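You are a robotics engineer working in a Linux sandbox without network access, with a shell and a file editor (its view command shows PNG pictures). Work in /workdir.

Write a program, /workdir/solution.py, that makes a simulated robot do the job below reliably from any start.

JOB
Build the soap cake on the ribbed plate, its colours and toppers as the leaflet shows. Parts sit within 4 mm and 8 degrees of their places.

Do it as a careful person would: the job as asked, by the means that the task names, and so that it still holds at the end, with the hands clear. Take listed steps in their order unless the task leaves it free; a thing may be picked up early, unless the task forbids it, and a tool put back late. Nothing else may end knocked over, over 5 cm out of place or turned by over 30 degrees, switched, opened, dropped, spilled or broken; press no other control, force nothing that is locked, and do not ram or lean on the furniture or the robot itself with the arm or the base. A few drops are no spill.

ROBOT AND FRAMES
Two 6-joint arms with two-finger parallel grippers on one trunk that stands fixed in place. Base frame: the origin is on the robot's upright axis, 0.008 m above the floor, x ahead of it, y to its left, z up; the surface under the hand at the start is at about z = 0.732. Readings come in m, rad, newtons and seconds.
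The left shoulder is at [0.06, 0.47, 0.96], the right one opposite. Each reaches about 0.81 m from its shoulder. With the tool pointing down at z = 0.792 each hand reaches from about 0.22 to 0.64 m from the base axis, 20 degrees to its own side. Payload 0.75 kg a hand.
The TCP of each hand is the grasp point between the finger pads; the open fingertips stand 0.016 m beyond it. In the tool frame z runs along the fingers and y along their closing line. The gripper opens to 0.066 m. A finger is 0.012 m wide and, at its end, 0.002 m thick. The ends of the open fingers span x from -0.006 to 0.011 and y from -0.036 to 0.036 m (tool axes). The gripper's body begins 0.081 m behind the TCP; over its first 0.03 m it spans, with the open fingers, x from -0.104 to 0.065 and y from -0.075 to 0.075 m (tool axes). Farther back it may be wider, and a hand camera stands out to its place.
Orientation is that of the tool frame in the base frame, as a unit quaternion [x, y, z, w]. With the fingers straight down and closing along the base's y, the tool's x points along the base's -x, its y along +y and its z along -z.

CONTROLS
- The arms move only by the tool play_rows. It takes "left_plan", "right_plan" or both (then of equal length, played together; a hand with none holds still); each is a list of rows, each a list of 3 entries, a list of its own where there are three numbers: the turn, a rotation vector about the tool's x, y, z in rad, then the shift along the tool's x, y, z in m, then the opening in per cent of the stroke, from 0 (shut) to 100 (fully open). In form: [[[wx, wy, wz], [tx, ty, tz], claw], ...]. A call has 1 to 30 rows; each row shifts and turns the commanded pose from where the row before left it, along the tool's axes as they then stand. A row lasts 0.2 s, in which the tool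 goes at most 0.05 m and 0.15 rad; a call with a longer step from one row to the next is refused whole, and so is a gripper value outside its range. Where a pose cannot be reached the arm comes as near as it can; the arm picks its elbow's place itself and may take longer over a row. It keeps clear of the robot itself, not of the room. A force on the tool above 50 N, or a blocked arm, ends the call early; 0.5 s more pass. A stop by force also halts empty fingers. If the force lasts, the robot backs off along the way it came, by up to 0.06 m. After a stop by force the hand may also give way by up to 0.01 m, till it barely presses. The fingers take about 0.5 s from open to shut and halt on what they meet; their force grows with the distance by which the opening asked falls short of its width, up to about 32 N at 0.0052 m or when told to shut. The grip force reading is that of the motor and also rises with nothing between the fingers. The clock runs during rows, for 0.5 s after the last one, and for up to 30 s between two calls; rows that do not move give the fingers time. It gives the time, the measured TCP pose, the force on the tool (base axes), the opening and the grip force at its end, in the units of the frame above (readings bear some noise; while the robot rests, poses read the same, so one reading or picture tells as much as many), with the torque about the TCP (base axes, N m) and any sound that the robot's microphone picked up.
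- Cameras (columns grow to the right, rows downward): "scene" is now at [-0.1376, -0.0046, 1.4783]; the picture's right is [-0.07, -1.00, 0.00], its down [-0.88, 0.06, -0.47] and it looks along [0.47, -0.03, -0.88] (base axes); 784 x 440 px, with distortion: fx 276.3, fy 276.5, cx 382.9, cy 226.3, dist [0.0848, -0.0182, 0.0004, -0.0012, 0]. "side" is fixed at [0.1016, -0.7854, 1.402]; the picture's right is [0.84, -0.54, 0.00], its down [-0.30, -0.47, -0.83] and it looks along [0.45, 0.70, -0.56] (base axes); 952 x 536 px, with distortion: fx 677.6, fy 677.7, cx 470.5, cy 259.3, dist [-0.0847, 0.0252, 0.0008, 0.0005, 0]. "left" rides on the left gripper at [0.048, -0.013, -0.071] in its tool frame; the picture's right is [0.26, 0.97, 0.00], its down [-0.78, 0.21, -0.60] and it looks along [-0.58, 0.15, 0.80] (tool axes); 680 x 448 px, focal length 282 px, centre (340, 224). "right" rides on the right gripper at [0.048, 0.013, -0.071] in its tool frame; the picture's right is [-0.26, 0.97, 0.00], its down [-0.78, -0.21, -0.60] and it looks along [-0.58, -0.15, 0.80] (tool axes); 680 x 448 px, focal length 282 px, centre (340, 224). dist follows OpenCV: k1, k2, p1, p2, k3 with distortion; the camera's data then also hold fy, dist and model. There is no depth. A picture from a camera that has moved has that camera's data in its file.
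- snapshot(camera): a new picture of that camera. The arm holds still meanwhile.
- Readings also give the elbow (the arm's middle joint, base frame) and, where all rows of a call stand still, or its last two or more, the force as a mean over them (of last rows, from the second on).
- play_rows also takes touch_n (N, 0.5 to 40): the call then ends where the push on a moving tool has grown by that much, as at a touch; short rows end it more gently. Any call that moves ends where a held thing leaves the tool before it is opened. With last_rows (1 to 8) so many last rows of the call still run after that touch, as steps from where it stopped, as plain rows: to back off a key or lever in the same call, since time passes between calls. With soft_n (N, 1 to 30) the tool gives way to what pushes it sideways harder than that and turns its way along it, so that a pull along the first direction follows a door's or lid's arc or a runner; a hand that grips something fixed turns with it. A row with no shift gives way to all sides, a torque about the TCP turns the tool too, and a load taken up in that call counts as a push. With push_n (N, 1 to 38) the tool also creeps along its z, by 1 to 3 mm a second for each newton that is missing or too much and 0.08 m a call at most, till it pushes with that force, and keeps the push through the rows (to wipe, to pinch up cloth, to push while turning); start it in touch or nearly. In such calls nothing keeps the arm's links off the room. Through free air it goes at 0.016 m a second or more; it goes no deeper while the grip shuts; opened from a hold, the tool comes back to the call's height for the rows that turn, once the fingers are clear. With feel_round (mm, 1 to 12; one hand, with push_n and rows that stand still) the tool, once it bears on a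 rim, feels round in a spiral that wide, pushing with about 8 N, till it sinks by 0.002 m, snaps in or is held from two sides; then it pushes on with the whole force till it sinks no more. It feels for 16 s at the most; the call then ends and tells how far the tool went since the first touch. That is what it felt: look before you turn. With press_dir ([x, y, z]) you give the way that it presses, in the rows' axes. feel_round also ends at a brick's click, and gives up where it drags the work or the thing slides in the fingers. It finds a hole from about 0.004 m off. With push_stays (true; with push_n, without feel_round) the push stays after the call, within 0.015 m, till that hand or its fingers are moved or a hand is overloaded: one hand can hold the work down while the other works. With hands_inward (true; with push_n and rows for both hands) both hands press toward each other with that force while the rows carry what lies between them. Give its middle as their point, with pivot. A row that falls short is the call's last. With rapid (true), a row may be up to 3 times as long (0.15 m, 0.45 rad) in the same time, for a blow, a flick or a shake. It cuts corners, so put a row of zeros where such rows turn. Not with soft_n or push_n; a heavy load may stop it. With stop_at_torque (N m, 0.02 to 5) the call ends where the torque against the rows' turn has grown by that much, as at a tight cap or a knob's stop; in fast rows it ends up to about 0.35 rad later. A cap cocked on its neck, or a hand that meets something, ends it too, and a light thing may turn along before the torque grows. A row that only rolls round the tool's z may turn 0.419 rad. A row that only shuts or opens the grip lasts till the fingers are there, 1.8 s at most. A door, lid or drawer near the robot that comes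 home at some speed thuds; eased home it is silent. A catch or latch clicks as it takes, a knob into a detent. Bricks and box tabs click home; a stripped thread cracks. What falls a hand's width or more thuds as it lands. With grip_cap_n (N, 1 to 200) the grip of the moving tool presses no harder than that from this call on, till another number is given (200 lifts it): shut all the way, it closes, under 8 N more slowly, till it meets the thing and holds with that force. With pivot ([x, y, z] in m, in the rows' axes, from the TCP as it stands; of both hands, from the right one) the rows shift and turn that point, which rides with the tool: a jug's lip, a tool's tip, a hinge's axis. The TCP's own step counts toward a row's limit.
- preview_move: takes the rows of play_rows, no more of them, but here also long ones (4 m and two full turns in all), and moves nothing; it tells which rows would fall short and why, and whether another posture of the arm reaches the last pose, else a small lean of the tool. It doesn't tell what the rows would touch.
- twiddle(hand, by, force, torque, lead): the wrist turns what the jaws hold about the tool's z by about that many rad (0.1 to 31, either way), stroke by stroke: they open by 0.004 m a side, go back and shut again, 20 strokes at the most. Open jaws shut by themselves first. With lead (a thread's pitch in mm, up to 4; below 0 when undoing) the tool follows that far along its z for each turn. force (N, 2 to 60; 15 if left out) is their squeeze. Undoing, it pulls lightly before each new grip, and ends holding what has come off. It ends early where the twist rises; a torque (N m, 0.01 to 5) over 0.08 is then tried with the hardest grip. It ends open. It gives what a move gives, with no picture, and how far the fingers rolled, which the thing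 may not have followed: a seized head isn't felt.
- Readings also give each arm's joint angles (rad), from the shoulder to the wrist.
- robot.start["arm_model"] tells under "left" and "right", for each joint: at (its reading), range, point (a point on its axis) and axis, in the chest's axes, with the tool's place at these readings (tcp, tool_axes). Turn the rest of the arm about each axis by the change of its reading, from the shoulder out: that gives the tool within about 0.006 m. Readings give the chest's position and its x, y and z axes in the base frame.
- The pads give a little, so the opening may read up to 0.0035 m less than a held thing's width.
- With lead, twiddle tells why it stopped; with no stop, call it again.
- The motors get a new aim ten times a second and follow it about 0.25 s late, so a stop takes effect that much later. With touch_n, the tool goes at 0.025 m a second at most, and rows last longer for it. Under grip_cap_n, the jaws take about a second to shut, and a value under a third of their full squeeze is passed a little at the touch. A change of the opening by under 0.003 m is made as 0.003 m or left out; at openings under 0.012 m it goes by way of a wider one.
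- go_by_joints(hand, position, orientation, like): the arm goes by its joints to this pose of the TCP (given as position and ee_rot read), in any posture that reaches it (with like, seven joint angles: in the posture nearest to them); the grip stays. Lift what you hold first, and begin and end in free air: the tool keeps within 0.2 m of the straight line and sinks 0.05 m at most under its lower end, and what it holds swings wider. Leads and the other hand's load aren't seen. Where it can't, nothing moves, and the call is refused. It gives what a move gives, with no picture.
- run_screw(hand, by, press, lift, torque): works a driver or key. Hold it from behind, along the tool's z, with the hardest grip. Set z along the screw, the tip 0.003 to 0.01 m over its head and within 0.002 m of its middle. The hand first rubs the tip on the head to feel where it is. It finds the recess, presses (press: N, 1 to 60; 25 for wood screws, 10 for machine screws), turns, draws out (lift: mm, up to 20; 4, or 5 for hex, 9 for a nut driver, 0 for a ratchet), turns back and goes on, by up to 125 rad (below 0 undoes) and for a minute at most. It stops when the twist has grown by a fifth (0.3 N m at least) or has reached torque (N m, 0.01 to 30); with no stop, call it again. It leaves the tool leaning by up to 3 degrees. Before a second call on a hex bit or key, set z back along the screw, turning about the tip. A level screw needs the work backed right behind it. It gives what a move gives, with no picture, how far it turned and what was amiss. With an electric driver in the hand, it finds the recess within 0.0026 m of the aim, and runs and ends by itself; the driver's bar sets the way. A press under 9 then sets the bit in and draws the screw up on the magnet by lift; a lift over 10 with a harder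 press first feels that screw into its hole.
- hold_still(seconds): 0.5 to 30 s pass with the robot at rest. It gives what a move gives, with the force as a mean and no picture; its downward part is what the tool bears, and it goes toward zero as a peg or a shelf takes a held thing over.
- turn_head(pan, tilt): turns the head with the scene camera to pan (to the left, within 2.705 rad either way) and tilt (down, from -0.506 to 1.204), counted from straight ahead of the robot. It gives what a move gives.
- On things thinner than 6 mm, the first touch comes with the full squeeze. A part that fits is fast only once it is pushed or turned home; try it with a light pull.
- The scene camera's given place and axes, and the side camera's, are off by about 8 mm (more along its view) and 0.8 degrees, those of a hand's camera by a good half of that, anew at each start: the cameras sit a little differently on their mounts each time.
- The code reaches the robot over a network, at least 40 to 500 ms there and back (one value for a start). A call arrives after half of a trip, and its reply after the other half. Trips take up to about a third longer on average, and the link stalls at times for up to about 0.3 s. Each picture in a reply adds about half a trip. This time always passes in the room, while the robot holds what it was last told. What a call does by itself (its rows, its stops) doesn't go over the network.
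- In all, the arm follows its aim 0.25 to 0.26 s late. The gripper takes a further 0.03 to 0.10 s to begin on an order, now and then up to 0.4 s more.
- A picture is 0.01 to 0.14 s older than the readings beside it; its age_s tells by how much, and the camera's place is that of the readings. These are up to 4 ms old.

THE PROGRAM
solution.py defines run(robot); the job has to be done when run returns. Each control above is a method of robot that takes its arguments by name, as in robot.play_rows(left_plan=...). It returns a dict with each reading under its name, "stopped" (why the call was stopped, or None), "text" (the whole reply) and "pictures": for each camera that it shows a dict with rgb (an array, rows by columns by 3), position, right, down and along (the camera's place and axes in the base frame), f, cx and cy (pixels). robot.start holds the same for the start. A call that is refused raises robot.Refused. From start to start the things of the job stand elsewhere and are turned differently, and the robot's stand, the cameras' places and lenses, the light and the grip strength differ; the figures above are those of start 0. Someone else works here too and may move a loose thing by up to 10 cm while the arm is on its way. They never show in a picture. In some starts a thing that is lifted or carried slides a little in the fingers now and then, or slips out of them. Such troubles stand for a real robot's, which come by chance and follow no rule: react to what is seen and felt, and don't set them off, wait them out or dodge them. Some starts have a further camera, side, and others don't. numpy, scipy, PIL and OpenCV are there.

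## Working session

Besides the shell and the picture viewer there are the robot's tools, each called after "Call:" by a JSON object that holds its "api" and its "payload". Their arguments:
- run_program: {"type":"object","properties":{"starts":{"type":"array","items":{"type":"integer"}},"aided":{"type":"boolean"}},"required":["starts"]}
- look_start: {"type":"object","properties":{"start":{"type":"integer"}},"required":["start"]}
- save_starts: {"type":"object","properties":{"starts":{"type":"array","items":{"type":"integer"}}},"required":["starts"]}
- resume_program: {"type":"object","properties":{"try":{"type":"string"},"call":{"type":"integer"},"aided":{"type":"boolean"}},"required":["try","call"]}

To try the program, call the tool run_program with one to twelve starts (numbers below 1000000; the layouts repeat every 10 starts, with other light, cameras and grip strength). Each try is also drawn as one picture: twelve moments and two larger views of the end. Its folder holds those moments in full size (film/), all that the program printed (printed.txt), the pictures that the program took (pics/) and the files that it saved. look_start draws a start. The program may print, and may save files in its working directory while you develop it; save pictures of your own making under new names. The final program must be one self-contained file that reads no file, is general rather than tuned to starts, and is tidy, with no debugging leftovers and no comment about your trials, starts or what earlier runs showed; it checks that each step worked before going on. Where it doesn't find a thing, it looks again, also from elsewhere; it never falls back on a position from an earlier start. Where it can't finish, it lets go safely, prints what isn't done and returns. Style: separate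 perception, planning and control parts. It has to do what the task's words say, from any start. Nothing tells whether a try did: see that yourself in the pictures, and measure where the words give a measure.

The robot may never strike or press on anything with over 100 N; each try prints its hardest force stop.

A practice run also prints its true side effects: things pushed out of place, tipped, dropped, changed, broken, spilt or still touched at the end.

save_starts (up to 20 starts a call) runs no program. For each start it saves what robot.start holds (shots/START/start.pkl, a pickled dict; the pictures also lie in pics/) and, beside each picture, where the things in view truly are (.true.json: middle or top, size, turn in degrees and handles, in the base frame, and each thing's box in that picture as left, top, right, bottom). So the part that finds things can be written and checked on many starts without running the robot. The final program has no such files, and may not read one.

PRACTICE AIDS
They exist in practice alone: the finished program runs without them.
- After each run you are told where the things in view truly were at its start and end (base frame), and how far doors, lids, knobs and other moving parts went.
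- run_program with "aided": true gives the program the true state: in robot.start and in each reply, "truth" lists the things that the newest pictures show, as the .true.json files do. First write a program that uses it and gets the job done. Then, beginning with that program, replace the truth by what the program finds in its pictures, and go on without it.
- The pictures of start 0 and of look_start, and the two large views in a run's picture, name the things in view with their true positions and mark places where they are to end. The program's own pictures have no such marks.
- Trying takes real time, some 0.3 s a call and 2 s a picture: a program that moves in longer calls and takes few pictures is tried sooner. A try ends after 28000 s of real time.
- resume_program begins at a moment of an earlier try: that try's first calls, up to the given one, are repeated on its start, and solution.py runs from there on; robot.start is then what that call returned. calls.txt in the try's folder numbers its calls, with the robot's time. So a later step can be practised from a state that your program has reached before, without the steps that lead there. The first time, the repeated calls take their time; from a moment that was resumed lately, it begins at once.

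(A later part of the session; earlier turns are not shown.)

```bash
cd /workdir && cat src/30_fitting.py src/35_calibration.py
```

```text
# =============================================================================
# Perception: pictures, and laying shapes on them
# =============================================================================

COLOURS = {  # hue in degrees, and the range of saturation, under white light
    "white": (40, 0, 0.03), "pink": (338, 0.2, 0.33), "red": (350, 0.5, 0.75),
    "purple": (258, 0.22, 0.42), "yellow": (50, 0.4, 0.65), "green": (90, 0.23, 0.42),
    "brown": (18, 0.24, 0.42), "wood": (34, 0.32, 0.45),
}


def tint_of(rgb):
    """Hue and saturation as one complex number."""
    return (rgb @ np.exp(2j * np.pi / 3 * np.arange(3)).astype(np.complex64)) / (rgb.max(-1) + 6)


def unlikeness(tint, hue, least, most):
    aligned = tint * np.complex64(np.exp(-1j * hue * DEG))
    return np.abs(aligned - aligned.real.clip(least, most))


def grown(mask, pixels):
    return cv2.dilate(mask.astype(np.uint8), None, iterations=pixels) > 0


def camera_pose(picture):
    pose = shift(picture["position"])
    axes = np.column_stack([picture["right"], picture["down"], picture["along"]])
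    pose[:3, :3] = Rotation.from_matrix(axes).as_matrix()
    return pose


class Camera:
    """A camera without distortion in a known pose; a hand's camera unless told otherwise."""

    def __init__(self, pose, f=282, centre=(340, 224), size=(680, 448), fingers=None):
        self.pose, self.f, self.centre, self.size = pose, f, np.subtract(centre, 0.5), np.array(size)
        self.fingers = [fingers] if fingers else []

    @property
    def eye(self):
        return self.pose[:3, 3]

    def project(self, points):
        local = (points - self.eye) @ self.pose[:3, :3]
        return local[..., :2] / np.maximum(local[..., 2:], 2 * MM) * self.f + self.centre

    def rays(self, pixels):
        flat = (np.asarray(pixels, float) - self.centre) / self.f
        return flat @ self.pose[:3, :2].T + self.pose[:3, 2]

    def on_level(self, pixels, height):
        rays = self.rays(pixels)
        return self.eye + rays * (height - self.eye[2]) / np.minimum(rays[..., 2:], -1e-3)

    def frames(self, pixels, border=3):
        return ((pixels > border) & (pixels < self.size - 1 - border)).all(-1)

    def shows(self, points, others=(), margin=2 * MM):
        shown = self.frames(self.project(points))
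        for other in [*self.fingers, *others]:
            shown[shown] = ~other.hides(self.eye, points[shown], margin)
        return shown


class View(Camera):
    """A picture, freed of distortion and colour cast."""

    def __init__(self, picture, pose, light=None, fingers=None):
        self.raw = np.asarray(picture["rgb"])
        super().__init__(pose, picture["f"], (picture["cx"], picture["cy"]), self.raw.shape[1::-1],
                         fingers)
        if "dist" in picture:
            lens, plain = (np.array([[self.f, 0, self.centre[0]], [0, fy, self.centre[1]],
                                     [0, 0, 1]]) for fy in (picture["fy"], self.f))
            self.raw = cv2.undistort(self.raw, lens, np.array(picture["dist"]), None, plain)
        if light is not None:
            self.balance(light)

    def balance(self, light):
        """Light is how white things and the table look to this camera."""
        self.light = white, table = np.array(light, np.float32)
        gains = white.max() / white
        self.rgb = cv2.GaussianBlur(np.minimum(self.raw * gains, 255), (0, 0), 0.7)
        tint = tint_of(table * gains)
        self.colours = {**COLOURS, "table": (np.angle(tint) / DEG, abs(tint), 2 * abs(tint))}

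    def raw_at(self, points):
        column, row = self.project(points[self.shows(points, margin=6 * MM)]).round().astype(int).T
        return cv2.blur(self.raw, (3, 3))[row, column].astype(float)

    @cached_property
    def labels(self):
        """Where each colour shows; a pixel between two colours counts for both."""
        tint = tint_of(self.rgb)
        unlike = np.array([unlikeness(tint, *look) for look in self.colours.values()])
        likely = unlike <= unlike.min(0) + 0.04 * (abs(tint) > 0.22)
        level = self.rgb.max(2)
        table = np.median(np.r_[level[likely[-1]], 150])
        clear = (level * (1 + 2 * abs(tint)) > 0.5 * table) & ~self.mask(self.fingers)
        labels = dict(zip(self.colours, likely & clear))
        fringe = grown(labels["table"], 2) & ~labels["table"]       # where blur turns red to pink
        labels["red"] |= grown(labels["red"], 1) & fringe
        return labels

    def sample(self, pixels):
        pixels = pixels.astype(np.float32).reshape(len(pixels), -1, 2)
        return cv2.remap(self.rgb, pixels, None, cv2.INTER_CUBIC, borderMode=cv2.BORDER_REPLICATE)

    def outlines(self, thing):
        return [cv2.convexHull(self.project(carry(thing.pose, solid.corners)).astype(np.float32))
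                for solid in thing.shape.solids]

    def mask(self, things, grow=0):
        mask = np.zeros(self.size[::-1], np.uint8)
        for thing in things:
            if ((thing.corners - self.eye) @ self.pose[:3, 2]).max() > 10 * MM:
                for outline in self.outlines(thing):
                    cv2.fillConvexPoly(mask, outline.round().astype(np.int32), 1)
        return grown(mask, grow)


def measure_light(views, middle, radius):
    """How white things and the table look, from a stretch of table that has the plate in it."""
    spots = np.random.default_rng(0).uniform(-radius, radius, (6000, 3)) * [1, 1, 0] + middle
    seen = np.vstack([view.raw_at(spots) for view in views])
    clipped = seen.max(1) > 242
    if np.count_nonzero(~clipped) < 300:
        raise Trouble("the table is out of view")
    seen, glare = seen[~clipped], min(clipped.mean(), 0.45)
    level, blue = seen.min(1), (seen[:, 2] - seen[:, 0]) / (seen.max(1) + 20)
    table = np.median(seen[np.argsort(blue)[len(blue) // 2:]], axis=0)
    # Under glare only the plate's shaded parts tell, and they are duller than its blue ribs.
    pale = level >= np.interp(0.67 - 0.4 * glare, [0, 1], [table.min(), np.percentile(level, 99)])
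    return np.median(seen[pale & (blue <= np.percentile(blue[pale], 60 - 80 * glare))], axis=0), table


def doubt(tilt, yaw, across, up):
    """Covariance of a pose, from degrees and millimetres."""
    return np.diag(np.r_[np.array([tilt, tilt, yaw]) * DEG, np.array([across, across, up]) * MM]) ** 2


def find_edges(view, pixels, normals, signs, colour, reach):
    """How far along each normal the wanted edge lies, in pixels; NaN where there is none."""
    steps = np.arange(-np.ceil(reach.max()) - 2, np.ceil(reach.max()) + 2.1, 0.5)
    line = view.sample(pixels[:, None] + normals[:, None] * steps[:, None]).clip(0)
    change = line[:, 2:] - line[:, :-2]
    slope = length(change - 0.6 * change.mean(2, keepdims=True))
    before, peak, after = slope[:, 2:-4], slope[:, 3:-3], slope[:, 4:-2]
    look = view.colours[colour]
    like = (1 - unlikeness(tint_of(line), *look) / (0.25 + 0.5 * look[1])).clip(0)
    inner, outer, light = like[:, :-8], like[:, 8:], np.log(line.max(2) + 10)
    paint, darker = (inner - outer - 0.15) * inner, light[:, :-8] - light[:, 8:]
    contrast = np.choose(signs[:, None], [paint, darker - 0.08, (inner + outer > 1.5) * (peak - 2.0),
                                          np.maximum(paint, (abs(darker) - 0.08) * inner ** 2),
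                                          np.maximum(paint, (darker - 0.12) * inner ** 2 / 2)])
    steps = steps[4:-4]
    score = np.sqrt(contrast.clip(0) * peak) * (peak >= before) * (peak > after)
    score *= (1.5 - (steps / reach[:, None]) ** 2) * (np.abs(steps) <= reach[:, None])
    best = np.arange(len(pixels)), score.argmax(1)
    bend = np.minimum(before[best] - 2 * peak[best] + after[best], -1e-6)
    offset = steps[best[1]] + 0.25 * (before[best] - after[best]) / bend
    return np.where(score[best] > 0, offset, np.nan)


def match_edges(view, thing, others, reach):
    """Points on a thing's edges, with their pull on it, their miss and its usual size."""
    edges = thing.shape.edges_from(carry(inv(thing.pose), view.eye))
    points = carry(thing.pose, edges["point"])
    nearer = points + 3 * MM * unit(view.eye - points)
    shown = view.shows(nearer, [other for other in others if other is not thing], 1.0 * MM)
    edges, points = edges[shown], points[shown]
    if not shown.any():
        return points, points, np.zeros(0), np.zeros(0), np.zeros(0)
    pixels = view.project(points)
    along, outward = (view.project(carry(thing.pose, edges["point"] + 1e-4 * unit(edges[way])))
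                      - pixels for way in ("along", "outward"))
    normals = unit(along[:, ::-1] * [1, -1])
    normals *= np.where((normals * outward).sum(1, keepdims=True) < 0, -1, 1)
    zoom = view.f / ((points - view.eye) @ view.pose[:3, 2])
    noise = np.hypot(0.35, edges["rough"] * zoom)
    if thing.shape.name in HEADS and thing.seen_from < 0.3:
        for other in [*view.fingers, *others]:
            if other.colour == thing.colour and other is not thing:
                edges["sign"][other.hides(view.eye, points + unit(points - view.eye), 0)] = FAINT
    miss = find_edges(view, pixels, normals, edges["sign"], thing.colour, reach + 2 * noise)
    recede = -(normals * (pixels - view.centre)).sum(1) / view.f
    pull = np.column_stack([normals, recede]) @ view.pose[:3, :3].T * zoom[:, None]
    return points, pull, miss, noise, edges["sign"]


@dataclass
class Fit:
    shown: int              # edge points in view
    count: int              # how many of them lie on an edge of the picture
    closeness: float        # their share, weighted by how well they do, to choose between like poses
    hole: float             # their share for the hole's rim alone; 1 if it is out of view
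    doubt: np.ndarray

    @property
    def support(self):
        return self.count / self.shown

    @property
    def good(self):
        return self.support > 0.55 and self.count >= 12


def fit(views, things, others, prior, reach=6):
    """Move things, as one body, till their edges lie on those of the pictures."""
    pivot, poses = things[0].centre, [thing.pose for thing in things]
    stiffness, moved = inv(prior), np.zeros(6)
    for reach in np.r_[np.geomspace(reach, 1.5, 3 + int(reach) // 3), 1.5]:
        matches = [match_edges(view, thing, others, reach) for view in views for thing in things]
        points, pull, miss, noise, signs = (np.concatenate(part) for part in zip(*matches))
        rates = np.hstack([np.cross(points - pivot - moved[3:], pull), pull])
        found, miss, step = np.isfinite(miss), np.nan_to_num(miss), np.zeros(6)
        for _ in range(4):
            rest = (miss - rates @ step) / (0.4 * reach + 2 * noise)
            weighted = rates.T * found / (2 * noise * (1 + rest ** 2)) ** 2
            sureness = weighted @ rates + stiffness
            step = np.linalg.solve(sureness, weighted @ miss - stiffness @ moved)
        moved += step
        for thing, pose in zip(things, poses):
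            thing.pose = about(pivot, twist(moved)) @ pose
    close = found * (1 - ((miss - rates @ step) / (0.5 + 2 * noise)) ** 2).clip(0)
    close, rim = close[signs != CREASE], close[signs == SHADE] > 0
    shown = max(len(close), 1)
    return Fit(shown, np.count_nonzero(close), close.sum() / shown,
               rim.mean() if len(rim) > 5 else 1.0, inv(sureness))


def best_fit(views, things, others, guesses, prior, reach, enough=0.55, plenty=0.8):
    """Fit from several guesses, each a move with a weight; tells whether any of them matched."""
    before = best = [thing.pose for thing in things]
    best_worth = 0
    for move, weight in guesses:
        for thing, pose in zip(things, before):
            thing.pose = move @ pose
        result = fit(views, things, others, prior, reach)
        if result.support > enough and result.count >= 12 and weight * result.closeness > best_worth:
            best, best_worth = [thing.pose for thing in things], weight * result.closeness
            if weight * result.support > plenty:
                break
    for thing, pose in zip(things, best):
        thing.pose = pose
    return best_worth > 0


def slide(view, thing, evidence, reach, halo=5):
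    """Where near its place in the picture a thing's silhouette covers the evidence best.

    Evidence is 1 for the thing's colour, -1 for the table and 0 for what tells nothing.
    Colour in a halo round the silhouette, so many 32nds of its size wide, counts against it.
    Gives the pixel of the thing's centre, and a score of at most 1.
    """
    outlines = view.outlines(thing)
    low, high = np.vstack(outlines).min((0, 1)), np.vstack(outlines).max((0, 1))
    zoom = 32 / np.sqrt(np.prod(high - low))
    low, high = low - (halo + 1) / zoom, high + (halo + 1) / zoom
    inside = np.zeros(np.ceil((high - low) * zoom).astype(int)[::-1], np.float32)
    for outline in outlines:
        cv2.fillConvexPoly(inside, ((outline - low) * zoom * 16).astype(np.int32), 1, shift=4)
    around = cv2.dilate(inside, None, iterations=halo) - cv2.dilate(inside, None)
    room = int(reach * zoom) + 1
    crop = np.column_stack([np.eye(2) * zoom, room - low * zoom])
    patch = cv2.warpAffine(evidence, crop, [n + 2 * room for n in inside.shape[::-1]])
    scores = (cv2.matchTemplate(patch, inside, cv2.TM_CCORR)
              - cv2.matchTemplate(patch.clip(0), around, cv2.TM_CCORR))
    _, score, _, best = cv2.minMaxLoc(scores)
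    return view.project(thing.centre) + (np.array(best) - room) / zoom, score / inside.sum()


# =============================================================================
# Perception: where the hands truly are
# =============================================================================

@dataclass
class Sighting:
    """The plate, or the hand's own fingers, as a hand camera saw it in one posture."""
    model: ArmModel
    q: np.ndarray
    view: View
    thing: Thing
    doubt: np.ndarray

    def __post_init__(self):
        self.in_camera = inv(self.view.pose) @ self.thing.pose
        self.weight = np.linalg.cholesky(inv(self.doubt)).T
        self.torque = self.model.gravity(self.q)


def plate_evidence(view, plate):
    rib = int(6 * MM * view.f / length(plate.centre - view.eye)) + 1
    white = cv2.morphologyEx(view.labels["white"].astype(np.float32), cv2.MORPH_CLOSE, None,
                             iterations=rib)
    return white - (1 - white) * view.labels["table"]


def sight_plate(model, q, view, plate):
    """Find the plate in a picture whose camera may be turned by some degrees."""
    evidence, tries = plate_evidence(view, plate), []
    for farther in (0, -0.07, 0.07):
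        thing = Thing(plate.shape, "white", shift((plate.centre - view.eye) * farther) @ plate.pose)
        for reach in (55, 15):
            ray = view.rays(slide(view, thing, evidence, reach)[0])
            thing.pose = about(view.eye, swing(thing.centre - view.eye, ray)) @ thing.pose
        fit([view], [thing], [], doubt(3, 8, 10, 10), 12)
        tries.append((fit([view], [thing], [], doubt(8, 8, 30, 30), 5), thing))
    result, thing = max(tries, key=lambda pair: pair[0].count)
    if result.good and result.count > 150:
        return Sighting(model, q, view, thing, result.doubt + doubt(0.1, 0.1, 0.4, 0.4))
    return None


def sight_fingers(model, q, view):
    shape = view.fingers.pop().shape
    view.pose = model.camera(q)
    thing = Thing(shape, "white", model.tool(q))
    result = fit([view], [thing], [], doubt(0.4, 0.8, 2, 2), 10)
    if result.good:
        return Sighting(model, q, view, thing, result.doubt + doubt(0.2, 0.2, 0.15, 0.3))
    return None


def calibrate(models, sightings, plate_pose):
    """Set the arms' errors; give the plate's pose, the kit's scale and each sighting's misfit."""
    first_guess = np.r_[plate_pose[:3, 3], heading(plate_pose[:, 0]), 1]

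    def unpack(x):
        *place, yaw, scale = first_guess + x[:5] * [0.05, 0.05, 0.03, 0.3, 0.08]
        errors = dict(zip(models, x[5:].reshape(len(models), -1) * ERROR_SPREAD))
        return shift(place) @ turn(2, yaw), scale, errors

    def misfits(x):
        plate, scale, errors = unpack(x)
        seen, wanted = [], []
        for sighting in sightings:
            model, relative = sighting.model, sighting.in_camera.copy()
            if sighting.thing.shape.name == "plate":
                relative[:3, 3] *= scale
                seen.append(model.camera(sighting.q, errors[model], sighting.torque) @ relative)
                wanted.append(plate)
            else:
                seen.append(sighting.thing.pose @ model.camera_in_tool(errors[model]) @ relative)
                wanted.append(sighting.thing.pose)
        seen, wanted = np.array(seen), np.array(wanted)
        turns = Rotation.from_matrix((seen @ inv(wanted))[:, :3, :3]).as_rotvec()
        misses = np.hstack([turns, (seen - wanted)[:, :3, 3]])
        return np.array([sighting.weight @ miss for sighting, miss in zip(sightings, misses)])

    x, trust = np.zeros(5 + len(models) * len(ERROR_SPREAD)), 1
    for _ in range(3):
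        x = least_squares(lambda x: np.r_[(misfits(x) * trust).ravel(), x], x, method="lm",
                          ftol=1e-3).x
        trust = 1 / np.hypot(1, length(misfits(x))[:, None] / 5)
    plate, scale, errors = unpack(x)
    for model in models:
        model.errors = errors[model]
    return plate, scale, length(misfits(x))


def aim_error(view, seen, true, factor):
    """Correction of a camera's pose, from a point that truly lies `factor` times as far as seen."""
    seen, true = carry(inv(view.pose), np.array([seen, true]))
    return shift(true) @ swing(seen, true) @ shift(-seen * factor)
```

```bash
cd /workdir && cat src/40_survey.py src/45_leaflet.py
```

```text
# =============================================================================
# Perception: what lies where
# =============================================================================

PARTS = {"pink": ["wedge", "rose"], "purple": ["wedge"], "yellow": ["wedge"], "green": ["wedge"],
         "brown": ["core"], "red": ["berry"], "white": ["swirl"]}
RACKS = ["rack of 4", "rack of 5"]
KINDS = {"wood": RACKS, **PARTS}
WORK_AREA = np.array([[0.12, -0.9], [1.05, 0.9]])
WORK_MIDDLE = np.array([0.48, 0, 0.735])    # roughly; the true level is measured


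def blobs(mask, least=6):
    """Patches of a mask, the largest first, each as its pixels."""
    count, index, stats, _ = cv2.connectedComponentsWithStats(mask.astype(np.uint8))
    for number in sorted(range(1, count), key=lambda n: -stats[n, 4]):
        left, top, width, height, area = stats[number]
        if area >= least:
            patch = index[top:top + height, left:left + width] == number
            yield np.argwhere(patch)[:, ::-1] + [left, top]


def table_outline(view):
    table = cv2.morphologyEx(view.labels["table"].astype(np.uint8), cv2.MORPH_OPEN, None)
    return cv2.convexHull(next(blobs(table), np.zeros((1, 2))).astype(np.int32))[:, 0]


def covered_table(view):
    """Where something stands before the table, within the table's outline."""
    within = cv2.fillConvexPoly(np.zeros(view.size[::-1], np.uint8), table_outline(view), 1)
    return cv2.erode(within, None, iterations=3) > view.labels["table"]


def move_to_pixel(thing, view, pixel):
    thing.pose = shift(view.on_level(pixel, thing.centre[2]) - thing.centre) @ thing.pose


def stand_on(thing, eye, level):
    """Give a thing of unknown size the size at which it stands on the table; returns the factor."""
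    factor = (eye[2] - level) / (eye[2] - thing.pose[2, 3])
    thing.shape = thing.shape.scaled(factor)
    thing.pose = shift((thing.pose[:3, 3] - eye) * (factor - 1)) @ thing.pose
    return factor


def find_leaflet(view, level):
    """The leaflet, from the largest notch in the table's outline."""
    white = cv2.morphologyEx(view.labels["white"].astype(np.uint8), cv2.MORPH_CLOSE, None)
    sheets = cv2.morphologyEx(white * covered_table(view), cv2.MORPH_OPEN, None)
    for pixels in islice(blobs(sheets, 300), 3):
        def border(axis, pick, keep):
            at = np.unique(pixels[:, axis])[keep]
            return siegelslopes([pick(pixels[pixels[:, axis] == a, 1 - axis]) for a in at], at)

        slope, start = border(0, max, slice(5, -5))
        sides = border(1, min, slice(1, -3)), border(1, max, slice(1, -3))
        ends = [np.linalg.solve([[-slope, 1], [1, -lean]], [start, at]) for lean, at in sides]
        left, right = view.on_level(np.add(ends, [[-0.5, 0.5], [0.5, 0.5]]), level)
        if 0.28 < length(left - right) < 0.65:
            pose = shift((left + right) / 2) @ turn(2, heading(left - right) - np.pi / 2)
            leaflet = Thing(leaflet_shape(length(left - right)), "white", pose)
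            if fit([view], [leaflet], [], doubt(0.2, 1, 5, 1), 5).count > 40:
                return leaflet
    return None


def rest_doubt(thing, level, height):
    """How far off the pose of a part at rest may be."""
    perched = thing.corners[:, 2].min() > level + 4 * MM
    return doubt(8 if perched or thing.toppled else 0.3, 12, 5, 4 if perched else height)


def find_in_hand(view, part, tool, others):
    """Fit a held part, which may have slid or swung between the fingers; tells if it is there."""
    axes = np.kron(np.eye(2), tool[:3, :3])
    prior = axes @ np.diag([1.5 * DEG, 3 * DEG, 2 * DEG, 1 * MM, 1 * MM, 1 * MM]) ** 2 @ axes.T
    across, guesses = unit(np.cross(tool[:3, 1], part.pose[:3, 2])), []
    cants = (0, -12, 12, -24, 24) if part.shape.name in HEADS else (0,)
    for drop, angle, cant in product((0, 5, 11), (0, -15, 15, -35, 35), cants):
        swung = twist(np.r_[(angle * tool[:3, 1] + cant * across) * DEG, 0, 0, 0])
        guesses.append((about(carry(tool, PAD), swung) @ shift(-drop * MM * Z),
                        0.9 ** np.count_nonzero([drop, angle, cant])))
    return best_fit([view], [part], others, guesses, prior, 9)


class World:
    """All that is known of the table."""

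    def __init__(self):
        self.scale, self.level = 1.0, WORK_MIDDLE[2]
        self.shapes = kit_shapes(self.scale)
        self.plate = Thing(self.shapes["plate"], "white", shift(WORK_MIDDLE))
        self.leaflet = None
        self.table = None       # corners of the part of the table top that the head sees
        self.loose = []         # parts that are not yet in their places, and the racks
        self.held = []          # the part in a hand, if there is one
        self.built = {}         # the part in each filled place
        self.unsure = set()     # places that need a look to tell whether they are well filled
        self.refuted = []       # parts that a close look has shown not to be there

    def rescale(self, factor):
        self.scale *= factor
        self.shapes = kit_shapes(self.scale)
        self.plate.shape = self.shapes["plate"]

    @property
    def cake(self):
        return [self.plate, *self.built.values()]

    @property
    def things(self):
        return [*self.cake, *self.loose, *self.held] + ([self.leaflet] if self.leaflet else [])

    def table_spots(self, spacing, inset=0.05):
        """A grid of points on the table top."""
        spots = np.array(list(product(*(np.arange(*span, spacing) for span in WORK_AREA.T),
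                                      [self.level])))
        edges = ConvexHull(self.table[:, :2]).equations
        return spots[(spots[:, :2] @ edges[:, :2].T + edges[:, 2]).max(1) < -inset]

    def others(self, thing):
        return [other for other in self.things if other is not thing]

    def parts(self, kind):
        return [thing for thing in self.loose if thing.kind == kind]

    def on_cake(self, part):
        return length((part.centre - self.plate.centre)[:2]) < self.plate.shape.radius

    def forget(self, thing):
        self.loose = [other for other in self.loose if other is not thing]

    def below(self, place):
        """The place of the part that carries a topper."""
        return next(other for other in self.built if other.slot == place.slot and other.name not in HEADS)

    def seat(self, place):
        """The pose of a part that sits in its place."""
        size = self.scale * MM
        if place.name in HEADS:
            carrier = self.built[self.below(place)]
            return carrier.pose @ shift((carrier.shape.height - PEG["height"] * size) * Z)
        floor = self.plate.pose @ shift(PLATE["floor"] * size * Z)
        if place.name == "wedge":
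            return floor @ turn(2, place.slot * np.pi / 4) @ shift(WEDGE["hole_at"] * size * X)
        return floor

    def vacate(self, place):
        """Count a place as not filled, and so the topper's place above it."""
        for other in [*self.built, *self.unsure]:
            if other == place or other.slot == place.slot and other.name in HEADS:
                self.built.pop(other, None)
                self.unsure.discard(other)

    def move_cake(self, plate_pose):
        move = plate_pose @ inv(self.plate.pose)
        for thing in self.cake:
            thing.pose = move @ thing.pose

    def level_cake(self):
        self.move_cake(at_rest(self.plate.shape, self.plate.pose, self.level))

    def fit_cake(self, view, guesses, prior, reach, **limits):
        before, firm = self.plate.pose, [thing for thing in self.cake if thing.shape.name not in HEADS]
        found = best_fit([view], firm, self.things, guesses, prior, reach, **limits)
        for topper in set(self.cake) - set(firm):
            topper.pose = self.plate.pose @ inv(before) @ topper.pose
        return found

    def track_cake(self, view):
        """Measure the cake in a close look; tells whether it is about where it was."""
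        guesses = [(np.eye(4), 1)] + [(shift(5 * MM * way), 0.95) for way in ring(6)]
        return self.fit_cake(view, guesses, doubt(0.3, 1.5, 2, 2), 9)

    def find_cake(self, view, height_doubt=3):
        """Look for the plate, with what stands on it, anywhere in a picture."""
        before, evidence = self.plate.pose, plate_evidence(view, self.plate)
        for part in self.built.values():
            evidence[view.labels[part.colour]] = 1
        evidence[(evidence > 0) & ~covered_table(view) | view.mask([self.leaflet])] = 0
        whole = Shape("cake", [Solid(carry(inv(before), thing.corners)) for thing in self.cake], [])
        probe = Thing(whole, "white", before)
        for reach in (250, 20):
            move_to_pixel(probe, view, slide(view, probe, evidence, reach)[0])
        guesses = [(probe.pose @ turn(2, yaw) @ inv(before), 0.95 + 0.05 * np.cos(yaw))
                   for yaw in np.arange(0, 360 if self.built else 45, 11.25) * DEG]
        found = self.fit_cake(view, guesses, doubt(0.5, 8, 15, height_doubt), 7, enough=0.35, plenty=1)
        if not self.built:
            yaw = heading(self.plate.pose[:, 0])
            self.move_cake(self.plate.pose @ turn(2, wrap(yaw, np.pi / 4) - yaw))
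        return found

    def judge(self, view, place):
        """Whether a close look shows a place well filled; None if it shows too little of it."""
        seat = self.seat(place)
        part = Thing(self.shapes[place.name], place.colour, seat, length(seat[:3, 3] - view.eye))
        others = [thing for thing in self.things
                  if thing.kind != place.kind or length(thing.centre - part.centre) > 0.02]
        result = fit([view], [part], others, doubt(3, 3, 2, 2), 8)
        miss = untwist(inv(seat) @ least_move(part.shape, seat, part.pose) @ seat)
        if result.shown < 22:
            return None
        if not (result.good and length(miss[3:]) < 3.5 * MM
                and length(miss[:3]) < (7 if place.name in HEADS else 4.5) * DEG):
            return False
        part.pose = seat
        fit([view], [part], others, doubt(0.3, 2, 1.5, 0.3), 8)
        self.loose = [thing for thing in self.loose if thing in others]
        self.built[place] = part
        self.unsure.discard(place)
        return True

    def grounds(self, view, pixel, above):
        """Heights of the surfaces on which a thing seen at this pixel could stand."""
        spot = view.on_level(pixel, self.level + above)
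        inside = (spot[:2] > WORK_AREA[0]).all() and (spot[:2] < WORK_AREA[1]).all()
        levels = [self.level] if inside and view.shows(spot[None], self.things, -MM)[0] else []
        for thing in self.things:
            if thing is not self.leaflet and thing.shape.name not in HEADS:
                top = thing.corners[:, 2].max()
                spot = view.on_level(pixel, top + above)
                if (thing.distance(spot - (above + 2 * MM) * Z) < 3 * MM
                        and view.shows(spot[None], self.things, -MM)[0]
                        and all(abs(top - level) > 4 * MM for level in levels)):
                    levels.append(top)
        return levels

    def recognise(self, view, colour, pixels, evidence):
        """The thing that explains a patch of colour best, if any does."""
        middle, guesses, breadth = pixels.mean(0), [], 3 if len(pixels) > 1500 else 1
        for name in KINDS[colour]:
            shape = self.shapes[name]
            for level in self.grounds(view, middle, shape.height * 0.45):
                spot = view.on_level(middle, level + shape.height * 0.45)
                zoom = view.f / ((spot - view.eye) @ view.pose[:3, 2])
                if not 0.4 < len(pixels) / (shape.radius * shape.height * zoom ** 2) < 15:
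                    continue
                reach = np.ptp(pixels, axis=0).max() / 2 + 3
                for face, poses in enumerate(shape.rests(36 if name in RACKS else 18)):
                    things = [Thing(shape, colour, shift([*spot[:2], level]) @ pose) for pose in poses]
                    slid = [(*slide(view, thing, evidence, reach), face, thing) for thing in things]
                    guesses += sorted(slid, key=lambda guess: -guess[1])[:(1 if face else 3) * breadth]
        enough = max([0.45] + [score - 0.2 for _, score, _, _ in guesses])
        best, best_worth = None, 0
        for pixel, score, face, thing in guesses:
            if score >= enough:
                move_to_pixel(thing, view, pixel)
                reach = 5 * MM * view.f / length(thing.centre - view.eye)
                if breadth > 1:
                    pixel, score = slide(view, thing, evidence, 2 * reach)
                    move_to_pixel(thing, view, pixel)
                result = self.settle(view, thing, reach)
                worth = result.closeness + score + 0.3 * result.hole + 0.5 * thing.seen_from * (face == 0)
                worth -= 0.1 * (thing.corners[:, 2].min() > self.level + 5 * MM)
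                framed = view.frames(view.project(thing.corners)).mean()
                if result.good and worth > best_worth and framed > (0.9 if thing.shape.name in HEADS else 0.6):
                    best, best_worth = thing, worth
        return best

    def settle(self, view, thing, reach):
        """Fit a thing that lies at rest, letting it tilt only where the picture asks for that."""
        if thing.shape.name in RACKS and not view.fingers:
            result = fit([view], [thing], self.things, doubt(0.3, 5, 20, 20), reach + 4)
            stand_on(thing, view.eye, self.level)
        else:
            result = fit([view], [thing], self.things, rest_doubt(thing, self.level, 1.2), reach + 2)
        thing.seen_from = length(thing.centre - view.eye)
        return result

    def presence(self, view, thing):
        """Share of a thing's place in the picture that has its colour; None if it is hidden."""
        corners = thing.shape.solids[0].corners
        mix = np.random.default_rng(0).dirichlet(np.full(len(corners), 2 / len(corners)), 60)
        points = carry(thing.pose, mix @ corners)
        points = points[view.shows(points, self.others(thing), 0)]
        column, row = view.project(points).round().astype(int).T
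        counts = {colour: label[row, column].sum() for colour, label in view.labels.items()}
        return counts[thing.colour] / sum(counts.values()) if sum(counts.values()) > 40 else None

    def find_again(self, views, part):
        """A part as the last of some close looks shows it; the others settle how a topper lies."""
        self.forget(part)
        self.review(views[-1])
        found = [thing for thing in self.parts(part.kind) if length(thing.centre - part.centre) < 0.04]
        if not found:
            self.refuted.append(part)
            raise Trouble(f"the {part.shape.name} is not where it was seen")
        part = min(found, key=lambda thing: length(thing.centre - part.centre))
        if part.shape.name in HEADS:
            self.orient(views, part)
        return part

    def explained(self, view, known):
        """Where the colour in a picture is that of a known thing, or the white of the room."""
        spots = self.table_spots(0.02, inset=0.01)
        spots = np.vstack([spots, spots - 0.08 * X])
        spots = spots[((spots - view.eye) @ view.pose[:3, 2] > 0.01) & ~PLATFORM.hides(view.eye, spots, 0)]
        room = np.ones(view.size[::-1], np.uint8)
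        if len(spots):
            cv2.fillConvexPoly(room, cv2.convexHull(view.project(spots).astype(np.int32)), 0)
        explained = (view.mask(known, grow=1) | (room > 0)) & view.labels["white"]
        for colour in KINDS:
            alike = [thing for thing in known if thing.colour == colour]
            explained |= view.mask(alike, grow=1) & view.labels[colour]
        return explained

    def ground_under(self, thing):
        """Height of the surface that a thing most likely rests on."""
        lowest = np.r_[thing.centre[:2], thing.corners[:, 2].min()]
        tops = [other.corners[:, 2].max() for other in self.others(thing) if other.distance(lowest) < 0.015]
        return min([self.level, *tops], key=lambda top: abs(top - lowest[2]))

    def orient(self, views, topper):
        """Settle how a topper lies, from its outline in some close looks and from its height."""
        others, ground = self.others(topper), np.r_[topper.centre[:2], self.ground_under(topper)]
        evidence = [np.float32(view.labels[topper.colour] & ~self.explained(view, others))
                    - view.labels["table"] for view in views]

        def worth(guess):
            upright = tilt_of(guess.pose) < DEG
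            closeness = fit(views, [guess], others, doubt(0.5 if upright else 12, 12, 5, 2), 10).closeness
            cover = np.mean([slide(view, guess, each, 0, halo=14)[1] for view, each in zip(views, evidence)])
            hovering = abs(guess.corners[:, 2].min() - ground[2])
            return 0.7 * closeness + cover - 12 * hovering + 0.04 * upright

        best = max((replace(topper, pose=shift(ground) @ pose) for pose in np.vstack(topper.shape.rests(16))),
                   key=worth)
        topper.pose = at_rest(topper.shape, best.pose, ground[2])

    def review(self, view):
        """Check the known things against a picture, and add those that are new in it."""
        doubtful = []
        for thing in self.loose:
            presence, distance = self.presence(view, thing), length(thing.centre - view.eye)
            if presence is None or distance > (0.35 if view.fingers else 2):
                continue
            if presence < 0.25:
                self.forget(thing)
            elif presence < 0.6 or distance < max(thing.seen_from, 0.22):
                kept = replace(thing)
                result = self.settle(view, thing, 5 * MM * view.f / distance)
                if result.support < 0.75 or result.hole < 0.4 or kept.seen_from > 0.4 > distance:
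                    self.forget(thing)
                    doubtful.append(thing if result.good else kept)
        self.discover(view)
        self.loose += [thing for thing in doubtful
                       if not any(other.colour == thing.colour and other.distance(thing.centre) < 0.01
                                  for other in self.loose)]

    def discover(self, view):
        explained = self.explained(view, self.things)
        for colour in PARTS if view.fingers else KINDS:
            fresh = view.labels[colour] & ~explained
            fresh = cv2.morphologyEx(fresh.astype(np.uint8), cv2.MORPH_OPEN, None)
            bridged = cv2.dilate(fresh * np.uint8(colour != "white"), None, iterations=6)
            for pixels in blobs(fresh | (bridged & view.labels["white"]), 9):
                for _ in range(3):
                    pixels = pixels[fresh[pixels[:, 1], pixels[:, 0]] > 0]
                    evidence = fresh.astype(np.float32) - view.labels["table"]
                    thing = len(pixels) >= 9 and self.recognise(view, colour, pixels, evidence)
                    if not thing:
                        break
                    explained |= view.mask([thing], grow=2) & view.labels[colour]
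                    fresh[explained] = 0
                    self.add(thing, view)

    def add(self, thing, view):
        """Take in a newly seen thing, unless a closer look has shown otherwise."""
        rivals = [other for other in self.things
                  if min(other.distance(thing.centre), thing.distance(other.centre)) < 3 * MM]
        refuted = any(other.kind == thing.kind and length(other.centre - thing.centre) < 0.012
                      for other in self.refuted)
        if thing.seen_from > 0.45 and (view.fingers or refuted):
            return
        if all(other in self.loose and other.shape.name not in RACKS
               and other.seen_from > 0.8 * thing.seen_from for other in rivals):
            self.loose = [other for other in self.loose if other not in rivals] + [thing]


# =============================================================================
# Perception: reading the leaflet
# =============================================================================

def likest_colour(tints, choices):
    return min(choices, key=lambda colour: np.percentile(unlikeness(tints, *COLOURS[colour]), 25))


def icon_tint(rgb):
    """The tint of a step's icon, from a patch of the sheet that has it somewhere."""
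    tints = tint_of(rgb[rgb.max(-1) > 0.3 * np.median(rgb)])
    inked = tints[(abs(tints) > 0.17) & (unlikeness(tints, 205, 0, 1) > 0.1)]
    return np.median(inked.real) + 1j * np.median(inked.imag) if len(inked) > 25 else 0j


def top_view_places(rgb, grid, shown):
    """The wedges and their toppers, from a patch that has the top view; None if it is covered."""
    tints, ink = tint_of(rgb), shown * (1 - rgb.min(-1) / np.percentile(rgb.min(-1), 90))
    disc = length(grid) < TOP_VIEW_RADIUS * 1.05
    cover = cv2.filter2D(ink, -1, disc / disc.sum(), borderType=cv2.BORDER_CONSTANT)
    right, up = np.moveaxis(grid - grid.reshape(-1, 2)[cover.argmax()], -1, 0) / TOP_VIEW_RADIUS
    soaps = [colour for colour, names in PARTS.items() if "wedge" in names]
    places = []
    for slot in range(8):
        spot = (up - 1j * right) * np.exp(-1j * slot * np.pi / 4)
        topper = abs(spot - 0.7) < 0.1
        wedge = (abs(np.angle(spot)) < 0.3) & (abs(abs(spot) - 0.7) < 0.27) & (abs(spot - 0.7) > 0.2)
        if cover.max() < 0.35 or (topper & shown).sum() < 25:
            return None
        body = likest_colour(tints[wedge & shown], soaps)
        redder = tints[topper].real.mean() > max(tints[wedge & shown].real.mean(), 0.15)
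        top = "red" if redder else "white"
        places += [Place(body, "wedge", slot), Place(top, PARTS[top][0], slot)]
    return places


class LeafletReader:
    """Collects, from one picture or several, the steps' icons and the view from above."""

    def __init__(self, leaflet):
        self.leaflet = leaflet
        panels = [np.array([x, y]) for y in PANEL_ROWS[:3] for x in PANEL_COLUMNS[1:]]
        self.unread = {step: (panel - ICON_INSET, 0.04) for step, panel in enumerate(panels[1:9])}
        self.unread["top view"] = TOP_VIEW, 0.12
        self.icons, self.places = {}, None

    def points(self, spots):
        return carry(self.leaflet.pose, on_sheet(spots, np.ptp(self.leaflet.shape.corners[:, 1])))

    def targets(self):
        """Points round all that is still to be read."""
        return self.points(np.vstack([middle + half * ring(6)[:, :2]
                                      for middle, half in self.unread.values()]))

    def read(self, view, others):
        guesses = [(about(self.leaflet.centre, turn(2, yaw * DEG) @ shift([x * MM, y * MM, 0])), 1)
                   for yaw, x, y in product((0, -2, 2), (0, -10, 10), (0, -12, 12))]
        best_fit([view], [self.leaflet], others, guesses, doubt(1, 1, 8, 2), 8, enough=0.45)
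        for item, (middle, half) in list(self.unread.items()):
            grid = np.stack(np.meshgrid(*[np.arange(-half, half, 0.002)] * 2), -1)
            points = self.points(middle + grid)
            shown, rgb = view.shows(points, others, 3 * MM), view.sample(view.project(points))
            if shown.mean() < (0.75 if item == "top view" else 0.9):
                continue
            level = rgb[shown].sum(1)
            rgb = rgb * 200 / np.median(rgb[shown][level >= np.percentile(level, 60)], axis=0)
            if item == "top view":
                self.places = top_view_places(rgb, grid, shown)
            else:
                self.icons[item] = icon_tint(rgb[shown])
            if item in self.icons or self.places:
                del self.unread[item]

    def steps(self):
        """The places that each step fills; None unless icons and top view agree and make sense."""
        places = [*self.places, Place("brown", "core", None), Place("pink", "rose", None)]
        kinds = list(dict.fromkeys(place.kind for place in places))
        tints = np.array([self.icons[step] for step in sorted(self.icons)])
        unlike = np.transpose([unlikeness(tints, *COLOURS[colour]) for colour, _ in kinds])
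        icons, matches = linear_sum_assignment(unlike ** 2)
        if len(kinds) != len(tints) or unlike[icons, matches].max() > 0.2:
            return None
        steps = []
        for match in matches:       # of two steps of one colour, the wedges come first
            kind = next(place.kind for place in places if place.colour == kinds[match][0])
            steps.append([place for place in places if place.kind == kind])
            places = [place for place in places if place.kind != kind]
        order = [(place.slot, place.name in HEADS) for step in steps for place in step]
        return steps if all((slot, False) in order[:n + 1] for n, (slot, _) in enumerate(order)) else None
```

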